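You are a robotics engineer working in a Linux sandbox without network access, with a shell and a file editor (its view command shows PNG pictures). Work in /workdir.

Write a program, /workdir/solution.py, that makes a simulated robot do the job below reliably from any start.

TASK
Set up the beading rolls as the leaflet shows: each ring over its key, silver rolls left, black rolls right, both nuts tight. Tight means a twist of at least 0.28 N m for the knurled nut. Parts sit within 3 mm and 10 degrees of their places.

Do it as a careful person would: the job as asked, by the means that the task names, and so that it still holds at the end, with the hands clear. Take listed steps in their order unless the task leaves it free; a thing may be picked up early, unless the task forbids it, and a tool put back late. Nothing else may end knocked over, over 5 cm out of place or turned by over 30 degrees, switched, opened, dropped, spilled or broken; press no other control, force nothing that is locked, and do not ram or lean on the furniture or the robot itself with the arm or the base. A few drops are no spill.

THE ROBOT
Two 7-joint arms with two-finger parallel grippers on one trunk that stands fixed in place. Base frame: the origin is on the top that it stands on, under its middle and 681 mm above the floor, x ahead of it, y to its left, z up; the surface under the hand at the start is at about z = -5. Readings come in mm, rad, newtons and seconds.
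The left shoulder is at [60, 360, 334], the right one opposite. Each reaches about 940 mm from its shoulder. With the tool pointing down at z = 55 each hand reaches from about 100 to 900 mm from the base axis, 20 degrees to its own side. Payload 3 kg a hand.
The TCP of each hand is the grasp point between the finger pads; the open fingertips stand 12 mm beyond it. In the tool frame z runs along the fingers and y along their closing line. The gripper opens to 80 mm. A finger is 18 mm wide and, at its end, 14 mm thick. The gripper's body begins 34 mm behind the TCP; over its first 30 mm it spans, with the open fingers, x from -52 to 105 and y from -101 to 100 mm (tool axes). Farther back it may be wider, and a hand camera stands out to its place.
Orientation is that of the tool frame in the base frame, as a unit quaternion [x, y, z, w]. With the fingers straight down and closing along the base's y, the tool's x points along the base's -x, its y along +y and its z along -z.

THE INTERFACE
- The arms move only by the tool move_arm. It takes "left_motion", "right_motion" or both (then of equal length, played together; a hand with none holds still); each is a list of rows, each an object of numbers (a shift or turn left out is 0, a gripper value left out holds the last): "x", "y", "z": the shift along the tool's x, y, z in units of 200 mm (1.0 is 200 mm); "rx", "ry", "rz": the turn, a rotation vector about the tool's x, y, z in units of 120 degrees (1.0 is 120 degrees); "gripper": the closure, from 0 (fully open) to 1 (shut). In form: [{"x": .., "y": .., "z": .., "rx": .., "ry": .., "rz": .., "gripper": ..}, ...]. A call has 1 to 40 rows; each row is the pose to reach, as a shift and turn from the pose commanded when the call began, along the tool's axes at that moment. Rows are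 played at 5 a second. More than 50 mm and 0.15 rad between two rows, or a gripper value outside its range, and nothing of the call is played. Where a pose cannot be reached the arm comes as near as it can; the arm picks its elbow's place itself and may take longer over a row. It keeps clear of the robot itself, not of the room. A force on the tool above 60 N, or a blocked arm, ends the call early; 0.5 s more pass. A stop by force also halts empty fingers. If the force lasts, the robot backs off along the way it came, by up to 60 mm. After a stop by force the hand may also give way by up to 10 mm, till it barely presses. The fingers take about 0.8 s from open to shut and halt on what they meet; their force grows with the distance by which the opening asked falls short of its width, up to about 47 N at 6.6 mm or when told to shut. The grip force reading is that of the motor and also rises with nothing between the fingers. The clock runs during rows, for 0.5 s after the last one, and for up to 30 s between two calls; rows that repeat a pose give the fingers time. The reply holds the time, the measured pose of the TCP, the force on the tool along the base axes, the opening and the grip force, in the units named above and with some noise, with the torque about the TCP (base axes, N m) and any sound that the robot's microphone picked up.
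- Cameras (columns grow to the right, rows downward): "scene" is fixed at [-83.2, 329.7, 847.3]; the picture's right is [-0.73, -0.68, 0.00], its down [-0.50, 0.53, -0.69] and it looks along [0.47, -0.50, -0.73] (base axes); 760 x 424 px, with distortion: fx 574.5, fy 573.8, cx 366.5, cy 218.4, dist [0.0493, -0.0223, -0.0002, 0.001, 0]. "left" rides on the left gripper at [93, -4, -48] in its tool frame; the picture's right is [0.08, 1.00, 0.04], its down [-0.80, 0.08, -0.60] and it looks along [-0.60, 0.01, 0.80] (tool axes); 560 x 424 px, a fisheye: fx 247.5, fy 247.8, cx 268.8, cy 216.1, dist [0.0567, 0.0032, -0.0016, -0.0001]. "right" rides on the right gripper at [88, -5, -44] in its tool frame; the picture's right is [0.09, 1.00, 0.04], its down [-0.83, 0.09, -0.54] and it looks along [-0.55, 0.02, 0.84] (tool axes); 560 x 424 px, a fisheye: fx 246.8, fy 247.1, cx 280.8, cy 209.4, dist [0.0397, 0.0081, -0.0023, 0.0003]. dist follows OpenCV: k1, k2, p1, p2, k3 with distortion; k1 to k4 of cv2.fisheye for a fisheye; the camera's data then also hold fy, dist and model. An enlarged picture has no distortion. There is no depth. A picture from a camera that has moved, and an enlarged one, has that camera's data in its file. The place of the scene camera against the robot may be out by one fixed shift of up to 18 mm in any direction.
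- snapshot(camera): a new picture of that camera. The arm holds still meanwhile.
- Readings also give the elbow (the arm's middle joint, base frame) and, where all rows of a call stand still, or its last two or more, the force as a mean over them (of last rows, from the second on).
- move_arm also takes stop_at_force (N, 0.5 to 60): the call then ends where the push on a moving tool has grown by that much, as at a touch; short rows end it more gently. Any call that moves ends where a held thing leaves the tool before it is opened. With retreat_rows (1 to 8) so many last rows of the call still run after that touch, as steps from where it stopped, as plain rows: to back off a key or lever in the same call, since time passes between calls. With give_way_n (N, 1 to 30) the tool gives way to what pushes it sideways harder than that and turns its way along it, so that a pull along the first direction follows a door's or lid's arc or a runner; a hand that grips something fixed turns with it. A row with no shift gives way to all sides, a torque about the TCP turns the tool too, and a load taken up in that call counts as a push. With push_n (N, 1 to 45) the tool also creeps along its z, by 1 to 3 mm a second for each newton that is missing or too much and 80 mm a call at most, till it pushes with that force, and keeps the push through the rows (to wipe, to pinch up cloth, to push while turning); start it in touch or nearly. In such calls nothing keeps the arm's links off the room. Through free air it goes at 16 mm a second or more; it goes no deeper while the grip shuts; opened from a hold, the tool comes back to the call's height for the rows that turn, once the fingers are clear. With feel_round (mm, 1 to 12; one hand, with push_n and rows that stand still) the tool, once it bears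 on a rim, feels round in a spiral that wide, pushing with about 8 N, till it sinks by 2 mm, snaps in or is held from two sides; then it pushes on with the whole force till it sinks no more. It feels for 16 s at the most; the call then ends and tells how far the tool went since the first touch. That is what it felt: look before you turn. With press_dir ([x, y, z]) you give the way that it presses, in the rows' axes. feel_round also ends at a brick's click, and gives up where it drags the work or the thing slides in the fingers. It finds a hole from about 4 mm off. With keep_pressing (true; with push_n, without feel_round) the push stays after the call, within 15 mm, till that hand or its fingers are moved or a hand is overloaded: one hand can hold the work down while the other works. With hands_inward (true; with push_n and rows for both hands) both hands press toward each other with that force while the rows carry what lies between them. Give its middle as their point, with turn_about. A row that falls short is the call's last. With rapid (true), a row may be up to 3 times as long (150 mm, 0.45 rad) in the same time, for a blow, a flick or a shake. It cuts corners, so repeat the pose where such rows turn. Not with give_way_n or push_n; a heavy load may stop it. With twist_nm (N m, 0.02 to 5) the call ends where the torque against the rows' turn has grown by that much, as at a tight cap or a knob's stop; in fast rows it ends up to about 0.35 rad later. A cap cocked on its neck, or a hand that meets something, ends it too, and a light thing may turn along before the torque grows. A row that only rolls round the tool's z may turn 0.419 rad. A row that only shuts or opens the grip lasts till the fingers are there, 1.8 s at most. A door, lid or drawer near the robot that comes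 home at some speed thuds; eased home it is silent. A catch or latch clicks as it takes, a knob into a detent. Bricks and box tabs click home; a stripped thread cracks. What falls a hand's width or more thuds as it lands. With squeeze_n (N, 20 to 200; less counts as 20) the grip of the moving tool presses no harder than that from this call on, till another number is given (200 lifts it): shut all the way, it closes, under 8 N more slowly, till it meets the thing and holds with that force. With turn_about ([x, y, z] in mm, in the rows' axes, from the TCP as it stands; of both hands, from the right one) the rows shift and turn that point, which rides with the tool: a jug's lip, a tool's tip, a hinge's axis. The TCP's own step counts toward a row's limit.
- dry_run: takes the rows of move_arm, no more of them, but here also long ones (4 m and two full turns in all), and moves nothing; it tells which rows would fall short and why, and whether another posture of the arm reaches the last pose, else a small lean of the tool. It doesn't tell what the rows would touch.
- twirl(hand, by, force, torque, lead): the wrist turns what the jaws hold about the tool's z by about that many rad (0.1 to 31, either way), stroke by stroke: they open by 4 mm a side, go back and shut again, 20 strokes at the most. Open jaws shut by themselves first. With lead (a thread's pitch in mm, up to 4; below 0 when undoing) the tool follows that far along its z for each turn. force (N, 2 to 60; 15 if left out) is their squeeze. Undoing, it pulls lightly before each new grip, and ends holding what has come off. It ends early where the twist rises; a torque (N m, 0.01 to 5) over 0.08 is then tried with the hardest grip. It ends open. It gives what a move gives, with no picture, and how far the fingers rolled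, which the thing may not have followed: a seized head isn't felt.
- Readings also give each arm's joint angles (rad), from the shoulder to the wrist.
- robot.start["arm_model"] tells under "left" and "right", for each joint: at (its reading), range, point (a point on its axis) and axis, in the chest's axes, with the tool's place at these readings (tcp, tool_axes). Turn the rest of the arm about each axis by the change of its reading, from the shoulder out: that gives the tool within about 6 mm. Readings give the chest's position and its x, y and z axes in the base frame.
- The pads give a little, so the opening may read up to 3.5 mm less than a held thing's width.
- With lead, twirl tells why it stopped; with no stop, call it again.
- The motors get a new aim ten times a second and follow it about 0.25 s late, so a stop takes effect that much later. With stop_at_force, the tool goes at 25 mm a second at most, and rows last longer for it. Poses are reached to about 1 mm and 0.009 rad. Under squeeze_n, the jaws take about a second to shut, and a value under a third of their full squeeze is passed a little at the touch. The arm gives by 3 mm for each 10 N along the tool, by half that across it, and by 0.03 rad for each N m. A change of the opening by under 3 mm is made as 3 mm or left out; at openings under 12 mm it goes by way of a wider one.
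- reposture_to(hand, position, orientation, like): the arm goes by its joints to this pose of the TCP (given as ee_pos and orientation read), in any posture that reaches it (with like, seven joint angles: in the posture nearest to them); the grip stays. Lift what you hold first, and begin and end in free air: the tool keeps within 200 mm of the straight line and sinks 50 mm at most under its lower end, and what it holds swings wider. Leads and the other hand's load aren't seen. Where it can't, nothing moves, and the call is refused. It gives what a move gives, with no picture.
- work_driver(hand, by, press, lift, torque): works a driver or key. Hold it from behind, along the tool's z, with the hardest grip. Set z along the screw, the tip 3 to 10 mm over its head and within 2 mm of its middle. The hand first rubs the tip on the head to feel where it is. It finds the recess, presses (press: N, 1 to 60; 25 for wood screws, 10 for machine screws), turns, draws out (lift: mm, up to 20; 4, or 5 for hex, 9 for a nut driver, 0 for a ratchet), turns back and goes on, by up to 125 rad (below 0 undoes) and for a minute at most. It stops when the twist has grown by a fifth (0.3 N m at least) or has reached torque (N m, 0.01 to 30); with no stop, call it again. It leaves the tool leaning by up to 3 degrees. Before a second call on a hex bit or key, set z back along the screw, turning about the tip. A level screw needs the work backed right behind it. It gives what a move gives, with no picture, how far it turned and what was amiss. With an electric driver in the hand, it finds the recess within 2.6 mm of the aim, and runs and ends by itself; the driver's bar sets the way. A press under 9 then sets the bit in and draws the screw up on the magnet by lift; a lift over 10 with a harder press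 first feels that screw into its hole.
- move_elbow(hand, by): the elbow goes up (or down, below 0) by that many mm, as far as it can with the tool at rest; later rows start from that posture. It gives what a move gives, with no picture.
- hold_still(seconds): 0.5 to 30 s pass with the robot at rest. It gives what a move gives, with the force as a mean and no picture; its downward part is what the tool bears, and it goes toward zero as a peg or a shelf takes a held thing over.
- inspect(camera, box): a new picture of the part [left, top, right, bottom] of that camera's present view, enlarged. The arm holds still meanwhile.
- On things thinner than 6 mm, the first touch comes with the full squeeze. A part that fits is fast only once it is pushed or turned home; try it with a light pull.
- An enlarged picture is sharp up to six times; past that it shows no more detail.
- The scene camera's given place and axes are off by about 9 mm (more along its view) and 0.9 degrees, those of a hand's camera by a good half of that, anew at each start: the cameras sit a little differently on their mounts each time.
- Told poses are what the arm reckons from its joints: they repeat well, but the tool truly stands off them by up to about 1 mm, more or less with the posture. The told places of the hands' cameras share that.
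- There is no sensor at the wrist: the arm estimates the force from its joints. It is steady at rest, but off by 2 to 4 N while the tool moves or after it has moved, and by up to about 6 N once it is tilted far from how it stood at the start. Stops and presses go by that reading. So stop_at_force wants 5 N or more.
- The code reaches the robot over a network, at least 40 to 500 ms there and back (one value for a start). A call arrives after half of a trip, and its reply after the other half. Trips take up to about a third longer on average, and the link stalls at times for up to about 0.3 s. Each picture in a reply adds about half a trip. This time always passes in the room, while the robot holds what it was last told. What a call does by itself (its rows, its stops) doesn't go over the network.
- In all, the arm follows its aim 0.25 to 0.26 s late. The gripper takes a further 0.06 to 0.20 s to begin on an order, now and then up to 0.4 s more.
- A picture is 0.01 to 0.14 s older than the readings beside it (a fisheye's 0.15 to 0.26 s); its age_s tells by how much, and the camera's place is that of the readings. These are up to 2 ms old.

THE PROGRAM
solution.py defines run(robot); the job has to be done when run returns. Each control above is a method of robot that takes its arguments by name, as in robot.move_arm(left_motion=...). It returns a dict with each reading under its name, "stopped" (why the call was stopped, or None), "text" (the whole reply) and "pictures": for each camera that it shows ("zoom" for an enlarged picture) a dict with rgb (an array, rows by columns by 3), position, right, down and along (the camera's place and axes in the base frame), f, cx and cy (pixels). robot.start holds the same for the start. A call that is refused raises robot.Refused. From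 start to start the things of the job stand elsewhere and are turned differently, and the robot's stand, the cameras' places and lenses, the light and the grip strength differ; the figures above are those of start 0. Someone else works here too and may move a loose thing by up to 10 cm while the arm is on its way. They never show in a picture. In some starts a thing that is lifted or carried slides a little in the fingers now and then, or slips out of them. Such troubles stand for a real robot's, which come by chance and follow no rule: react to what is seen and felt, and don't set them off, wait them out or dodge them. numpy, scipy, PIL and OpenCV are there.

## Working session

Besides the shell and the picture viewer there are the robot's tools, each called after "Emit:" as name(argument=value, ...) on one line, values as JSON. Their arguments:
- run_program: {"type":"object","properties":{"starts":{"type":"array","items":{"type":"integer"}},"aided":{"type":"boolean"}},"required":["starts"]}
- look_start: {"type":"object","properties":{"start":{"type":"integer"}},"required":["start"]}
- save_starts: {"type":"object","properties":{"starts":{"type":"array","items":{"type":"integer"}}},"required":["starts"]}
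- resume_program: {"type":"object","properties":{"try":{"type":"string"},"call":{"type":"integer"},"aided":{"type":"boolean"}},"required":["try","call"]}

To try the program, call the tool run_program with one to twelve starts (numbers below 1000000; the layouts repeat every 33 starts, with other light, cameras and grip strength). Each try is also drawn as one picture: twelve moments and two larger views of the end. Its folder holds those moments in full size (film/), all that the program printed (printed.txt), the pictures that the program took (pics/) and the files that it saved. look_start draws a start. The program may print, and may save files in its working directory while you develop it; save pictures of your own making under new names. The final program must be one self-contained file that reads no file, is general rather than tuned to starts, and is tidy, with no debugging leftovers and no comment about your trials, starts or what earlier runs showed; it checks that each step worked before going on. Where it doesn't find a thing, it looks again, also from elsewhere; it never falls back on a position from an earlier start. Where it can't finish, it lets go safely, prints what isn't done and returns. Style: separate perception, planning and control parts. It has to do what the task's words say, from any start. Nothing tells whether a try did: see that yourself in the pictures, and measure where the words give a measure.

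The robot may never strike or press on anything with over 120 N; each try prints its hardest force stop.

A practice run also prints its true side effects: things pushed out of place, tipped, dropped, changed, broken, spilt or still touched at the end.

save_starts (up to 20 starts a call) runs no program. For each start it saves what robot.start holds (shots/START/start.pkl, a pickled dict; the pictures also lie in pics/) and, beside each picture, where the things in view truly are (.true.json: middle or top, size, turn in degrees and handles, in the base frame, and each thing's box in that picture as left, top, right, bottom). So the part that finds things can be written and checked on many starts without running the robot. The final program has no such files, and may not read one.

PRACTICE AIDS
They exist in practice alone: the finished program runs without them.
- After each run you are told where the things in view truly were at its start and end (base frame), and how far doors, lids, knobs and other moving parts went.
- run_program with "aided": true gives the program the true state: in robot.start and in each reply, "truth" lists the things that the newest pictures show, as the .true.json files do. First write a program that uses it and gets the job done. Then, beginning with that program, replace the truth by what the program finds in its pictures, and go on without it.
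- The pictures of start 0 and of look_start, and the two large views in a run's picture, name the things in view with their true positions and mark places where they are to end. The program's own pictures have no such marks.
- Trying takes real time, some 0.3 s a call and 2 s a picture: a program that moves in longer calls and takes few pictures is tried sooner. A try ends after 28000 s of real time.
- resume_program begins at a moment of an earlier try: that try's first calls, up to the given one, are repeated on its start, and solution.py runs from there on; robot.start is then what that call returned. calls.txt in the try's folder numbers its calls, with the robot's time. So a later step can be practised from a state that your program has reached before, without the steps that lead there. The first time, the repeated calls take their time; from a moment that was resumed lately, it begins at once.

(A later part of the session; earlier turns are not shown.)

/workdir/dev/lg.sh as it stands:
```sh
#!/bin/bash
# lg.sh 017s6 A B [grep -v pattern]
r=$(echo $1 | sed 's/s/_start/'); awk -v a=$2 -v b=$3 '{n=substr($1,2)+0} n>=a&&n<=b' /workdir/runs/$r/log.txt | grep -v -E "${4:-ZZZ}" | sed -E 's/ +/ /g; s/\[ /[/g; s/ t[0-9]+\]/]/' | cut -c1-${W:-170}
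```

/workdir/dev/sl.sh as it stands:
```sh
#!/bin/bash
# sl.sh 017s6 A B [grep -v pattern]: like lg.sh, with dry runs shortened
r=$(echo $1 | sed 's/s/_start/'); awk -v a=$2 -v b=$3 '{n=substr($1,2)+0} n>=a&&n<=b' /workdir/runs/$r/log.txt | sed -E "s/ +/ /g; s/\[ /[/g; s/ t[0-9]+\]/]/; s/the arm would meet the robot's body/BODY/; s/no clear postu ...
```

```bash
cd /workdir; cat dev/sum.py | head -30; dev/sl.sh 035s61 90 999 "hop|\] way |stock|slide|grasp|held|measure|SEATED" | cut -c1-200 | head -70
```

```text
import sys,glob,re,collections,os
# sum.py RUNPREFIX : per start, per seat troubles
for d in sorted(glob.glob(f'/workdir/runs/{sys.argv[1]}'+('' if 'start' in sys.argv[1] else '*')),key=lambda d:int(d.split('start')[1])):
    out=[];seat='survey';C=collections.OrderedDict()
    if not os.path.exists(d+'/log.txt'): print(d,'no log');continue
    for l in open(d+'/log.txt'):
        m=re.match(r'\[(\d+) t(\d+)\] +(.*)',l)
        if not m: continue
        n,t,x=m.groups()
        if x.startswith('=== SEAT'): seat=''.join(w[0].upper()+w[1:3] for w in x.split('cpu')[0].split()[2:])
        k=None
        if x.startswith('TROUBLE'): k=re.sub(r".*\(['\"](.*)['\"]\)",r'\1',x)[:28]
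        elif x.startswith(('WAY FAILED','REFUSED','NOTE')): k=x[:40]
        elif x.startswith('BLOCKED'): k='blk'
        elif 'heard' in x and 'thud' not in x: k=x[x.index('heard'):][:30]
        elif 'stopped' in x and not re.search('as much as was asked|left the tool|torque asked',x): k='STOP '+x[x.index('stopped')+10:][:60]
        if k: C.setdefault((seat,k),[]).append(n)
    P=open(d+'/printed.txt').read().strip().splitlines() or ['']
    print(d.split('/')[-1],f't{t}',P[-1][-70:] if 'Not done' not in P[-1] else 'ND '+P[-1][10:].split(',')[0][:26]+' -'+P[-1].split(' - ')[-1][:50]);last=None;s=''
    for (seat,k),v in C.items(): s+=(f' |{seat}: ' if seat!=last else ', ')+k+'@'+v[0]+(f'x{len(v)}' if len(v)>1 else '');last=seat
    if s: print('   ',s[:900])
[94] bundle 21 views 61 marks, miss [0.16 0.32 0.64] arm [0.37 0.27 0.19] [1.44 -1.88 -5.81 -0.86 -0.13 0.14 2.35 0.54 3.64 -0.21 -0.59 0.3 ]
[94] bundle 21 views 152 marks, miss [0.27 0.57 1.22] arm [0.4 0.34 0.25] [1.26 -2.19 -5.42 -0.88 -0.09 0.15 2.38 0.18 4.24 -0.2 -0.59 0.33]
[94] bundle 21 views 152 marks, miss [0.27 0.52 1.29] arm [0.4 0.35 0.23] [1.25 -2.21 -5.48 -0.88 -0.09 0.15 2.37 0.15 4.22 -0.21 -0.58 0.33]
[94] survey done 25 [265.89 2.18 15.68] 0.94 0.89 cpu 26.06
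[94] === SEAT left long spacer cpu 33.04
[94] approach left [403.02 -223.12 17.13] cost 1.12 [0.94 0.71 0.11 1.69 -0.11 0.75 1.01]
[102] TROUBLE Trouble('it does not stand as it seemed')
[102] approach left [404.1 -223.36 16.19] cost 1.02 [0.92 0.72 0.13 1.69 -0.13 0.75 1.07]
[110] approach left [275.33 35.97 114.58] cost 0.47 [0.81 -0.24 0.19 2.74 0.07 0.64 0.93]
[121] === SEAT right long spacer cpu 35.15
[121] approach left [425.78 277.92 17.13] cost 1.5 [0.19 0.08 0.03 2.8 -0.01 0.27 0.15]
[129] approach left [275.22 -31.64 114.58] cost 0.32 [0.85 -0.08 0.22 2.56 0.03 0.66 -0.87]
[140] === SEAT left triple ridged roll cpu 36.21
[140] approach left [233.81 -392.04 17.13] cost 4.83 [0.74 1.06 0.7 1.53 0.59 0.37 1.41]
[148] approach left [380. -260. 17.13] cost 2.1 [0.98 0.92 0.4 1.47 -1.28 1.31 -0.83]
[151] TROUBLE Slipped('the part slipped out of the fingers')
[180] NOTE examined triple ridged roll [352.43 -218.9 8.57] 4 False 0.81
[180] approach left [352.69 -219.89 17.13] cost 0.96 [0.93 0.65 0.19 1.81 -0.18 0.7 0.67]
[191] approach left [275.33 35.97 114.58] cost 0.48 [0.81 -0.24 0.18 2.74 0.07 0.64 1.28]
[202] === SEAT right triple grooved roll cpu 49.59
[202] approach left [357.89 24.72 17.13] cost 5.39 [0.14 0.28 0.63 2.55 -0.44 0.4 -1.46]
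[210] approach left [275.22 -31.64 114.58] cost 0.32 [0.81 -0.08 0.26 2.56 0.03 0.66 -1.57]
[221] === SEAT left short spacer cpu 51.03
[221] approach right [373.05 -70.21 11.51] cost 1.99 [0.33 0.21 0.37 2.63 -0.24 0.32 0.43]
[232] approach right [275.33 35.97 114.58] cost 0.38 [1.08 -0.05 -0.01 2.55 -0. 0.64 1.6 ]
[243] === SEAT right short spacer cpu 52.42
[243] approach left [250.16 -127.19 11.51] cost 2.61 [1.27 0.38 -0.07 2.31 0.06 0.45 0.14]
[255] TROUBLE Slipped('the part slipped out of the fingers')
[262] approach left [247.32 -127.23 11.51] cost 2.43 [1.28 0.37 -0.07 2.32 0.06 0.45 -0.02]
[273] approach left [275.22 -31.64 114.58] cost 0.31 [0.82 -0.06 0.25 2.56 0.03 0.64 -0.7 ]
[284] === SEAT left twin ridged roll cpu 55.78
[284] approach left [377.23 114.25 20.68] cost 1.37 [0.51 0.12 0.13 2.72 -0.05 0.31 0.55]
[292] approach left [275.33 35.97 114.58] cost 0.47 [0.81 -0.25 0.18 2.74 0.08 0.65 -2.39]
[303] === SEAT right twin grooved roll cpu 56.81
[303] approach right [329.84 208.84 20.68] cost 0.97 [0.94 0.59 0.19 1.9 -0.17 0.66 0.72]
[311] TROUBLE Trouble('it does not stand as it seemed')
[311] approach right [330.77 208.14 19.11] cost 0.86 [0.99 0.59 0.14 1.9 -0.13 0.65 0.57]
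[319] approach right [275.22 -31.64 114.58] cost 0.45 [0.81 -0.24 0.19 2.73 0.07 0.65 -0.28]
[326] move_arm  row 12 (right hand): the force on the tool changed by as much as was asked'}
[327] move_arm  row 3 (right hand): the force on the tool passed its limit at 197 N (the readings are from after the stop)', 'the right tool went since the first touch': 
[327] NOTE felt [-0.37 -1.1 -4.98] [0. -0.1 -1.9]
[328] move_arm  row 1 (right hand): the force on the tool passed its limit at 84 N (the readings are from after the stop)'}
[331] === SEAT left brass bush cpu 58.67
[331] approach left [270.62 -215.96 11.51] cost 1.12 [1.08 0.57 0.15 1.97 -0.14 0.61 -1.05]
[342] approach left [275.33 35.97 117.3 ] cost 0.48 [0.79 -0.23 0.21 2.74 0.08 0.62 -2.91]
[353] === SEAT right brass bush cpu 59.95
[353] approach left [146.16 -13.78 11.51] cost 2.95 [0.17 0.27 1.02 2.73 -0.71 0.35 -2.05]
[365] approach left [275.22 -31.64 117.3 ] cost 0.31 [0.92 -0.06 0.15 2.56 0.02 0.64 0.88]
[365] NOTE step clear
[366] NOTE step clear
[367] NOTE step clear
[382] === SEAT steady bridge cpu 66.74
[382] approach left [165.04 -221.08 13.71] cost 5.28 [0.57 0.72 0.77 2.02 -0.28 0.66 -1.58]
[392] approach left [353.01 -255.73 13.71] cost 1.2 [1. 0.92 0.19 1.27 -0.18 1.28 -3.14]
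[397] set down [-0.21 0.63 -0.51] 0.0 0.0 18.0
[399] approach left [340. -220. 11.51] cost 0.93 [0.88 0.65 0.25 1.84 -0.24 0.68 -3.09]
[407] approach left [275.28 2.17 131.52] cost 0.36 [0.79 -0.14 0.24 2.65 0.06 0.63 -0.59]
[411] tip [0.08 2.52 0. ] 0.25
[418] === SEAT left knurled nut cpu 69.9
[418] approach right [476.33 -310.27 11.51] cost 0.88 [0.1 0.18 0.02 2.66 -0.01 0.3 -0.57]
[429] approach right [275.33 35.97 145.74] cost 0.31 [0.88 -0.05 0.19 2.55 0.02 0.64 0.63]
[433] tip [-0.26 -0.27 0. ] 0.62
[435] move_arm  row 12 (right hand): the force on the tool changed by as much as was asked'}
[436] nut on tip [0.02 -0.29 7.51] [1.1 -0.9 0.1] [0.59 0.04 0.47 2.57 -0.04 0.53 0.66]
[437] twirl {'fingers rolled': 16.755, 'strokes': 6}
[437] twirl [1.25 -0.98 3.01] [-0.1 -0.6 2.3] 51.5
[438] twirl {'fingers rolled': 15.708, 'strokes': 6}
[438] twirl [1.55 -0.88 -1.89] [-0.2 -1.3 1.5] 51.2
[439] twirl {'stopped': 'the twist at the wrist rose to the torque asked for', 'fingers rolled': 0.192, 'strokes': 2}
[439] twirl [1.35 -1.18 -2.69] [0.7 -0.7 0.7] 50.6
```

```bash
cd /workdir && ls && wc -l src/*.py
```

```text
dev
exp
pics
runs
shots
solution.py
src
start0
view
    43 src/00_head.py
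   180 src/10_geometry.py
    35 src/12_solid.py
    91 src/20_camera.py
   209 src/22_image.py
   182 src/24_fixture.py
   307 src/26_parts.py
    90 src/28_closeup.py
    98 src/29_fallen.py
   129 src/30_room.py
   182 src/40_planner.py
   146 src/42_router.py
   373 src/44_grips.py
   141 src/50_control.py
   103 src/54_mover.py
    75 src/56_nuts.py
   167 src/60_scout.py
   251 src/64_fitter.py
   121 src/70_job.py
    51 src/95_dev.py
  2974 total
```

```bash
cd /workdir && cat src/64_fitter.py
```

```text
# ======================================================================================
# The job: handling the parts
# ======================================================================================

@dataclass
class Hold:
    """A part in a hand; the grip is the tool's pose in the part's frame."""
    hand: str
    kind: Kind
    grip: Pose
    for_seat: bool
    sags: bool = False
    fallen: bool = False


class Fitter:
    """Picks parts up, sets them down and puts them in their seats, and checks each of these."""

    def __init__(self, mover, grips, fixture):
        self.mover, self.rig, self.grips, self.room, self.fixture = mover, mover.rig, grips, grips.room, fixture
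        self.hold = None
        self.last_seen = fixture.pose.p

    def close_up(self, hand, kind, pose, margin=16):
        view = self.rig.look(hand, pose.p - kind.height / 3 * UP, max(kind.radius, kind.half_length) + margin)
        return CloseUp(view, pose.p)

    def note_hold(self, hold):
        if self.hold:
            self.last_seen = self.rig.pose(self.hold.hand).p
        self.hold = hold
        self.mover.loads = {hand: np.zeros((0, 4)) for hand in HANDS}
        if hold:
            self.mover.loads[hold.hand] = part_balls(hold.kind, hold.grip.inverse())

    def measure(self, hand, part):
        """Corrects the kind and the pose of a loose part from close by; forgets the part if it is not there."""
        close, bench_z = self.close_up(hand, part.kind, part.pose), self.room.bench_z
        kinds = [kind.sized(self.fixture) for kind in KINDS if kind.family == part.kind.family]
        fits = [close.standing(kind, Pose((*part.pose.p[:2], bench_z + kind.height), part.pose.R), 7) for kind in kinds]
        found = max(fits, key=lambda fit: fit.quality)
        kind = min(kinds, key=lambda k: abs(bench_z + k.height - found.pose.p[2]))
        log('measure', kind.name, found.pose.p - part.pose.p, 'dz', found.pose.p[2] - bench_z - kind.height, 'dyaw', wrap(found.pose.yaw - part.pose.yaw) / DEG, 'q', found.quality) #dev
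        if found.quality < 1.25 * CLEAR_FIT or abs(bench_z + kind.height - found.pose.p[2]) > 3:
            self.room.loose.remove(part)
            self.room.mistaken.append(part)
            raise Lost("it is not where it was seen")
        part.kind, part.pose, part.measured = kind, found.pose, True

    def grasp(self, hand, width, tool, slack=2.0):
        """Goes down to a tool pose and shuts the fingers; goes back up unless they hold a thing of that width."""
        rig, hover, opening = self.rig, self.rig.aim[hand], self.rig.opening(hand)
        rig.move(hand, tool.raised(min(40, hover.p[2] - tool.p[2])), tool, step=5, stop_at_force=12)
        if rig.is_at(hand, tool, 4.5):
            excess = rig.set_opening(hand, 0) - width
            log('grasp', excess) #dev
            if -5 < excess < slack:
                return True
            rig.set_opening(hand, opening)
        rig.move(hand, rig.aim[hand].raised(30), hover)
        return False

    def pick(self, part, plans, for_seat):
        """Lifts a part. It is left standing if it turns out to be another kind, or not to stand as thought."""
        self.last_seen, kind, thought = part.pose.p, part.kind, part.pose
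        plan = self.mover.approach(plans)
        self.rig.set_opening(plan.hand, plan.opening)
        self.measure(plan.hand, part)
        if part.kind != kind or thought.gap(part.pose)[1] > 12 * DEG:
            raise Trouble("it does not stand as it seemed")
        grip = thought.inverse() @ plan.tool
        tool, turn = part.pose @ grip, skew(kind, grip)
        self.room.loose.remove(part)
        if not self.grasp(plan.hand, 2 * kind.radius, tool, 2 + 12 * abs(grip.R[2, 1]) + 45 * abs(turn)):
            raise Lost("the fingers did not get it")
        self.note_hold(Hold(plan.hand, kind, settled(kind, grip), for_seat))
        self.rig.move(plan.hand, tool.raised(HOVER), step=15)
        if kind.is_bar and abs(grip.p[0]) > 5:
            self.check_grip()

    def pick_fallen(self, part, plans):
        """Lifts a part that has fallen over."""
        self.last_seen = part.pose.p
        plan = self.mover.approach(plans)
        self.rig.set_opening(plan.hand, plan.opening)
        self.room.loose.remove(part)
        grip = part.pose.inverse() @ plan.tool
        if not self.grasp(plan.hand, width_in(part.kind, grip), plan.tool, 5):
            raise Lost("the fingers did not get it")
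        self.note_hold(Hold(plan.hand, part.kind, grip, for_seat=False, fallen=True))
        self.rig.move(plan.hand, plan.tool.raised(HOVER), step=15)

    def let_go(self, rise, opening=None):
        hand = self.hold.hand
        self.rig.set_opening(hand, opening or self.rig.opening(hand) + 11)
        self.note_hold(None)
        self.rig.move(hand, self.rig.aim[hand].raised(rise), step=15)

    def check_grip(self, close=None):
        """Measures how the part sits in the fingers. A bar that sags is noted as it will be once it is propped up."""
        hold = self.hold
        close = close or self.close_up(hold.hand, hold.kind, self.rig.aim[hold.hand] @ hold.grip.inverse())
        if self.rig.opening(hold.hand) < 2 * hold.kind.radius - 8:
            raise Slipped("the part is no longer in the fingers")
        part = close.held(hold.kind, hold.grip)
        d = hold.grip @ close.view.tool.inverse() @ part.pose; log('held', close.view.tool.local(part.pose.p) - hold.grip.inverse().p, hold.grip.R.T @ to_rotvec(d.R) / DEG, 'q', part.quality) #dev
        if part.quality > CLEAR_FIT and unit(part.pose.local(close.view.pose.p))[2] > 0.2:
            grip = part.pose.inverse() @ close.view.tool
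            hold.sags |= hold.kind.is_bar and abs(grip.p[0]) > 15 and grip.gap(hold.grip)[1] > 3 * DEG
            hold.grip, before = Pose(grip.p, hold.grip.R) if hold.sags else grip, hold.grip
            self.mover.loads[hold.hand] = part_balls(hold.kind, grip.inverse())
            if before.gap(hold.grip)[1] > 6 * DEG:
                raise Trouble("it has turned in the fingers")

    def set_down(self, seat):
        """Stands the held part on the bench, where a hand can take it on to its seat."""
        hold = self.hold
        plan = self.mover.approach(self.grips.staging(hold.hand, hold.kind, hold.grip, seat))
        spot, hover = plan.tool @ (landing(hold.kind, hold.grip).pose @ hold.grip).inverse(), self.rig.aim[hold.hand]
        if not hold.fallen:
            self.check_grip()
        down = landing(hold.kind, hold.grip)
        part = Part(hold.kind, spot @ down.pose, measured=True, set_down=True)
        tool = part.pose @ hold.grip
        self.rig.move(hold.hand, tool.raised(40), tool.raised(-0.3), step=5, stop_at_force=12)
        log('set down', self.rig.pose(hold.hand).p - tool.p, down.cost, down.pose.tilt / DEG, 180 - tool.tilt / DEG) #dev
        if self.rig.pose(hold.hand).p[2] > tool.p[2] + 6:
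            self.rig.move(hold.hand, hover)
            self.room.fixed.append(part.solid)
            raise Trouble("something stands where it was to be set down")
        self.let_go(HOVER)
        if hold.fallen or not down.sure:
            raise Lost("it does not come to stand upright")
        self.room.add(part)

    def lay_down(self):
        """Lowers the held part where it is till it bears on something, and lets go."""
        hand, tool = self.hold.hand, self.rig.aim[self.hold.hand]
        self.rig.move(hand, tool.raised(self.room.bench_z + FINGERTIP - tool.p[2]), stop_at_force=8)
        self.let_go(HOVER)

    def line_up(self, seat):
        """Carries the held part over its seat. Returns the seat as it shows from there, turned as the part will be."""
        hold = self.hold
        plans = shortlist(self.grips.fittings(hold.hand, seat, [hold.grip]))
        hold.for_seat = bool(plans)
        plan = self.mover.approach(plans)
        seat = replace(seat, pose=Pose(seat.pose.p, plan.tool.R @ hold.grip.R.T))
        close = self.close_up(hold.hand, hold.kind, seat.hover.raised(-15), 28)
        self.check_grip(close)
        if seat.kind.keyway:
            return seat
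        radius = self.fixture.scale * (Fixture.PIN_TIP_RADIUS if seat.kind.name == GUIDE.name else Fixture.TIP_RADIUS)
        tips = [seat.above_tips(0).apply((end * seat.kind.half_span, 0, -seat.kind.height)) for end in (1, -1)]
        nearer = min(tips, key=lambda tip: np.linalg.norm(tip - close.view.pose.p))
        return replace(seat, pose=seat.pose.shifted(close.tip_shift(nearer, radius)))

    def prop_up(self, seat):
        """Rests the sagging rim guide with its middle on the nearer pin, and slides it level over the other one."""
        hold, span = self.hold, seat.kind.half_span
        outward = seat.pose.R @ unit(hold.grip.p * [1, 0, 0])

        def tools(*places):
            return [seat.above_tips(gap).shifted(offset * outward) @ hold.grip for offset, gap in places]

        self.rig.move(hold.hand, *tools((span + 3, 55), (span + 3, -1.5)), step=5, stop_at_force=10)
        self.check_grip()
        self.rig.move(hold.hand, *tools((span / 2, -1.2), (0, -0.8)), step=3, stop_at_force=10)

    def slide_on(self, seat):
        """Leads a ring or a bar down over its shafts or pins, and lets go of it."""
        rig, hold = self.rig, self.hold
        if hold.sags:
            self.prop_up(seat)
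        else:
            rig.move(hold.hand, seat.above_tips(20) @ hold.grip, seat.above_tips(4) @ hold.grip, step=10)
        for pose, force in ((seat.above_tips(-6), 10), (seat.release(hold.grip), 20)):
            tool = pose @ hold.grip
            rig.move(hold.hand, tool, step=4, stop_at_force=force)
            log('slide', rig.pose(hold.hand).p - tool.p, rig.force(hold.hand)) #dev
            if rig.pose(hold.hand).p[2] > tool.p[2] + 2.5:
                rig.feel_round(hold.hand)
                log('NOTE felt', rig.pose(hold.hand).p - tool.p, rig.force(hold.hand)) #dev
                seat = replace(seat, pose=seat.pose.shifted((rig.pose(hold.hand).p - tool.p) * [1, 1, 0]))
            if rig.pose(hold.hand).p[2] > tool.p[2] + 2.5:
                rig.move(hold.hand, seat.hover @ hold.grip, step=10)
                raise Trouble("it does not slide on")
        self.let_go(seat.hover.p[2] - seat.release(hold.grip).p[2], release_opening(hold.kind))

    def screw_on(self, seat):
        """Sets a nut on its thread and turns it till it is tight; takes it off again if it does not get tight."""
        rig, hold = self.rig, self.hold
        rig.move(hold.hand, seat.above_tips(20) @ hold.grip, seat.above_tips(3) @ hold.grip, step=10)
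        rig.move(hold.hand, seat.above_tips(-8) @ hold.grip, step=1, stop_at_force=6)
        rig.feel_round(hold.hand)
        log('nut on tip', rig.pose(hold.hand).p - (seat.pose @ hold.grip).p, rig.force(hold.hand), rig.joints(hold.hand)) #dev
        self.note_hold(None)
        tight = NutDriver(rig, self.mover.planner, hold, seat, self.fixture.thread_pitch).tighten()
        rig.set_opening(hold.hand, release_opening(hold.kind))
        rig.move(hold.hand, rig.aim[hold.hand].raised(seat.hover.p[2] - seat.pose.p[2]), step=15)
        return tight

    def shows_seated(self, hand, seat):
        """Whether the part shows in its seat. A ring that is not home stays on the tip of its key, which is far higher."""
        part = self.close_up(hand, seat.kind, seat.pose).seated(seat.kind, seat.pose)
        log('SEATED', seat.name, part.pose.p - seat.pose.p, 'q', part.quality) #dev
        clear, within = (0.8, 7.0) if seat.kind.keyway else (1.2, 3.0)
        return part.quality > clear * CLEAR_FIT and abs(part.pose.p[2] - seat.pose.p[2]) < within

    def feels_part(self, hold, tool_z):
        """Shuts the fingers at a height below the hand; tells whether they hold the part then."""
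        above = self.rig.aim[hold.hand]
        self.rig.set_opening(hold.hand, release_opening(hold.kind))
        return self.grasp(hold.hand, 2 * hold.kind.radius, above.raised(tool_z - above.p[2]))

    def take_back(self, hold, seat, let_go):
        """Feels for a part that has stuck above its seat, or for a loose nut, and lifts it off; tells whether it did."""
        rig, hand, hover = self.rig, hold.hand, self.rig.aim[hold.hand]
        is_nut = seat.kind.name == NUT.name
        gripping_z = (seat.release(hold.grip) @ hold.grip).p[2] + 4 * is_nut
        clear_z = seat.pose.p[2] + np.abs(hold.grip.R[2]) @ [9, 0, FINGERTIP] + 1.5
        levels = [gripping_z] if clear_z < gripping_z or (is_nut and not let_go) else [clear_z, gripping_z]
        log('NOTE take back') #dev
        found = all(self.feels_part(hold, level) for level in levels)
        if found and is_nut:
            NutDriver(rig, self.mover.planner, hold, seat, self.fixture.thread_pitch).undo()
        self.note_hold(hold if found else None)
        rig.move(hand, rig.aim[hand].raised(hover.p[2] - rig.aim[hand].p[2]), step=5, stop_at_force=30)
        return found

    def fit(self, seat):
        """Puts the held part in its seat. One that was let go as planned and is not felt above its seat is home."""
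        hold, seat = self.hold, self.line_up(seat)
        is_nut, let_go = seat.kind.name == NUT.name, True
        try:
            if is_nut:
                let_go = self.screw_on(seat)
            else:
                self.slide_on(seat)
        except Slipped:
            let_go = False
            self.note_hold(None)
            self.rig.move(hold.hand, self.rig.aim[hold.hand].raised(seat.hover.p[2] - self.rig.aim[hold.hand].p[2]), step=10)
        if (let_go or not is_nut) and self.shows_seated(hold.hand, seat):
            return
        if self.take_back(hold, seat, let_go):
            raise Trouble("it did not go home")
        if not let_go:
            raise Lost("it fell from its seat")
```

```bash
cd /workdir && cat src/50_control.py
```

```text
# ======================================================================================
# Control
# ======================================================================================

class Rig:
    """The robot's controls in terms of poses in the base frame."""

    FULL_OPENING = 80.0
    MOST_KNOCKS = 4

    def __init__(self, robot):
        self.robot = robot
        self.readings = dict(robot.start)
        self.arms = {h: Arm(robot.start["arm_model"][h], robot.start["chest position"]) for h in HANDS}
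        self.cameras = {h: HandCamera(robot.start["pictures"][h], self.pose(h)) for h in HANDS}
        self.aim = {h: self.pose(h) for h in HANDS}
        self.last_opening = {h: self.opening(h) for h in HANDS}
        self.at_rest = True
        self.knocks = 0

    def pose(self, hand):
        axes = Rotation.from_quat(self.readings[hand + "_orientation"]).as_matrix()
        return Pose(self.readings[hand + "_ee_pos"], axes)

    def joints(self, hand):
        return np.array(self.readings[hand + "_joint angles"], float)

    def opening(self, hand):
        return float(self.readings[hand + "_gripper_width"])

    def force(self, hand):
        return np.array(self.readings[hand + "_ft_force"], float)

    def torque(self, hand):
        return np.array(self.readings[hand + "_wrist_torque"], float)

    def call(self, control, **arguments):
        try:
            reply = getattr(self.robot, control)(**arguments)
        except self.robot.Refused as refusal:
            raise Blocked(f"the robot refused a move ({refusal})") from refusal
        self.readings.update(reply)
        self.at_rest = control == "hold_still"
        if "passed its limit" in (reply["stopped"] or ""):
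            self.knocks += 1
            if self.knocks > self.MOST_KNOCKS:
                raise Hopeless("the arm keeps running into something")
        return reply

    def rows(self, hand, poses, step, turn):
        """Rows, as shifts and turns, that lead straight from pose to pose, at most `step` mm and `turn` rad each."""
        rows, last = [], self.aim[hand]
        for pose in poses:
            distance, angle = last.gap(pose)
            count = int(max(distance / step, angle / turn) - 1e-6) + 1
            for k in range(1, count + 1):
                change = self.aim[hand].inverse() @ last.toward(pose, k / count)
                rows.append(np.r_[change.p, to_rotvec(change.R)])
            last = pose
        return np.array(rows)

    @staticmethod
    def motion(hand, rows):
        values = (rows / np.repeat([200, 120 * DEG], 3)).tolist()
        return {hand + "_motion": [dict(zip(("x", "y", "z", "rx", "ry", "rz"), row)) for row in values]}

    def move(self, hand, *poses, step=25.0, turn=0.12, **options):
        """Moves the tool straight through the poses; tells why it stopped early, or None."""
        rows = self.rows(hand, poses, step, turn)
        while len(rows) > 40:
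            step, turn = step * 1.1, turn * 1.1
            rows = self.rows(hand, poses, step, turn)
        reply = self.call("move_arm", **self.motion(hand, rows), **options)
        self.note_aim(hand, poses[-1], reply["stopped"], 10.0 if options else 1.3)
        self.check_hold(hand, reply)
        return reply["stopped"]

    def note_aim(self, hand, meant, stopped, within):
        """Keeps track of the pose that the robot holds as commanded, from which the next rows count."""
        measured = self.pose(hand)
        strayed = stopped or meant.gap(measured)[0] > within
        self.aim[hand] = measured if strayed else meant.toward(measured, 0.3 * (within < 2))

    def feel_round(self, hand):
        """Presses lightly downward and circles till what the hand holds sinks over the rim that it bears on."""
        down = (-UP @ self.aim[hand].R).tolist()
        reply = self.call("move_arm", **{hand + "_motion": [{"z": 0.0}] * 3}, push_n=8, feel_round=3, press_dir=down)
        self.aim[hand] = self.pose(hand)
        self.check_hold(hand, reply)

    def reaches(self, hand, poses):
        """Whether the robot itself finds that it can move the tool through these poses."""
        rows = self.rows(hand, poses[::-1][::len(poses) // 40 + 1][::-1], np.inf, np.inf)
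        for before, turn in zip(rows[:, 3:], rows[1:, 3:]):
            turn[:] = min(turn, turn - 2 * np.pi * unit(turn), key=lambda same: np.linalg.norm(same - before))
        return "fall short" not in self.robot.dry_run(**self.motion(hand, rows))["text"]

    def is_at(self, hand, pose, within=8.0):
        distance, angle = self.pose(hand).gap(pose)
        return distance < within and angle < 0.04

    def hop(self, hand, q):
        """Goes to a posture with the joints moving evenly; tells whether the tool got there."""
        pose = self.arms[hand].pose(q)
        try:
            reply = self.call("reposture_to", hand=hand, position=pose.p.tolist(),
                              orientation=Rotation.from_matrix(pose.R).as_quat().tolist(), like=q.tolist())
        except Blocked:
            return False
        arrived = not reply["stopped"] and self.is_at(hand, pose)
        self.aim[hand] = self.pose(hand)
        self.check_hold(hand, reply)
        return arrived

    def check_hold(self, hand, reply):
        """Fingers that lose their part go on shutting, maybe on a shaft, so they are opened again at once."""
        if "left the tool" in (reply["stopped"] or ""):
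            self.set_opening(hand, self.last_opening[hand] + 7)
            raise Slipped("the part slipped out of the fingers")

    def set_opening(self, hand, opening):
        closure = float(np.clip(1 - opening / self.FULL_OPENING, 0, 1))
        self.call("move_arm", **{hand + "_motion": [{"gripper": closure}] * 2})
        self.last_opening[hand] = self.opening(hand)
        return self.opening(hand)

    def rest(self, seconds=0.5):
        self.call("hold_still", seconds=seconds)

    def look(self, hand, point, radius):
        """An enlarged picture of what lies within `radius` of a point."""
        if not self.at_rest:
            self.rest()
        camera = self.cameras[hand]
        seen = (self.pose(hand) @ camera.mount).local(point)
        half = np.clip(camera.lens.focal[0] * np.arctan(radius / np.linalg.norm(seen)), 30, 165)
        middle = np.clip(camera.lens.pixels(seen), half, camera.lens.size - half)
        box = np.r_[middle - half, middle + half].round().astype(int).tolist()
        return View(self.robot.inspect(camera=hand, box=box)["pictures"]["zoom"], camera, self.opening(hand))
```

```bash
cd /workdir && cat dev/sl.sh dev/lg.sh; W=260 dev/lg.sh 035s61 316 334
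```

```text
#!/bin/bash
# sl.sh 017s6 A B [grep -v pattern]: like lg.sh, with dry runs shortened
r=$(echo $1 | sed 's/s/_start/'); awk -v a=$2 -v b=$3 '{n=substr($1,2)+0} n>=a&&n<=b' /workdir/runs/$r/log.txt | sed -E "s/ +/ /g; s/\[ /[/g; s/ t[0-9]+\]/]/; s/the arm would meet the robot's body/BODY/; s/no clear posture reaches the last pose from here/NOPOST/; s/ hand would fall short//; s/it does with the tool turned by/T/; s/rad about the base axes//; s/\{'stopped': 'stopped in//" | awk '/dry_run/{if(++c>1)next} /approach/{c=0} {print}' | grep -v -E "\] fit |${4:-ZZZ}" | cut -c1-${W:-170}
#!/bin/bash
# lg.sh 017s6 A B [grep -v pattern]
r=$(echo $1 | sed 's/s/_start/'); awk -v a=$2 -v b=$3 '{n=substr($1,2)+0} n>=a&&n<=b' /workdir/runs/$r/log.txt | grep -v -E "${4:-ZZZ}" | sed -E 's/ +/ /g; s/\[ /[/g; s/ t[0-9]+\]/]/' | cut -c1-${W:-170}
[316] measure twin grooved roll [-0.08 -0.22 0.33] dz -1.24 dyaw 0.1 q 0.57
[318] grasp -1.05
[319] approach right [275.22 -31.64 114.58] cost 0.45 [0.81 -0.24 0.19 2.73 0.07 0.65 -0.28]
[321] way right 15 [[331, 208, 89], [324, 178, 209], [278, -21, 215], [275, -32, 198]] off 0.01 [0.07 -0.39 0.98 2.7 0.5 0.73 -0.59]
[323] held [-0.04 1.55 -0.41] [0.03 0.19 0.06] q 0.72
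[325] slide [-0.47 0.2 -0.24] [-0.6 -1.3 -1.5]
[326] move_arm {'stopped': 'stopped in row 12 (right hand): the force on the tool changed by as much as was asked'}
[326] slide [-0.17 -0.4 9.02] [0.4 1.9 -4.9]
[327] move_arm {'stopped': 'stopped in row 3 (right hand): the force on the tool passed its limit at 197 N (the readings are from after the stop)', 'the right tool went since the first touch': [-0.4, -0.6, -13.9]}
[327] NOTE felt [-0.37 -1.1 -4.98] [0. -0.1 -1.9]
[328] move_arm {'stopped': 'stopped in row 1 (right hand): the force on the tool passed its limit at 84 N (the readings are from after the stop)'}
[331] SEATED right twin grooved roll [-0.33 -1.28 -0.4 ] q 0.52
[331] === SEAT left brass bush cpu 58.67
[331] approach left [270.62 -215.96 11.51] cost 1.12 [1.08 0.57 0.15 1.97 -0.14 0.61 -1.05]
[333] way right 9 [[276, -34, 193], [276, -34, 225], [328, -99, 446], [331, -103, 440]] off 0.0 [0.09 -0.71 0.51 2.36 0.33 1.42 -0.74]
[334] hop right 1 0.01 [0. -0.6 0. 1.6 0. 1.7 0. ]
```

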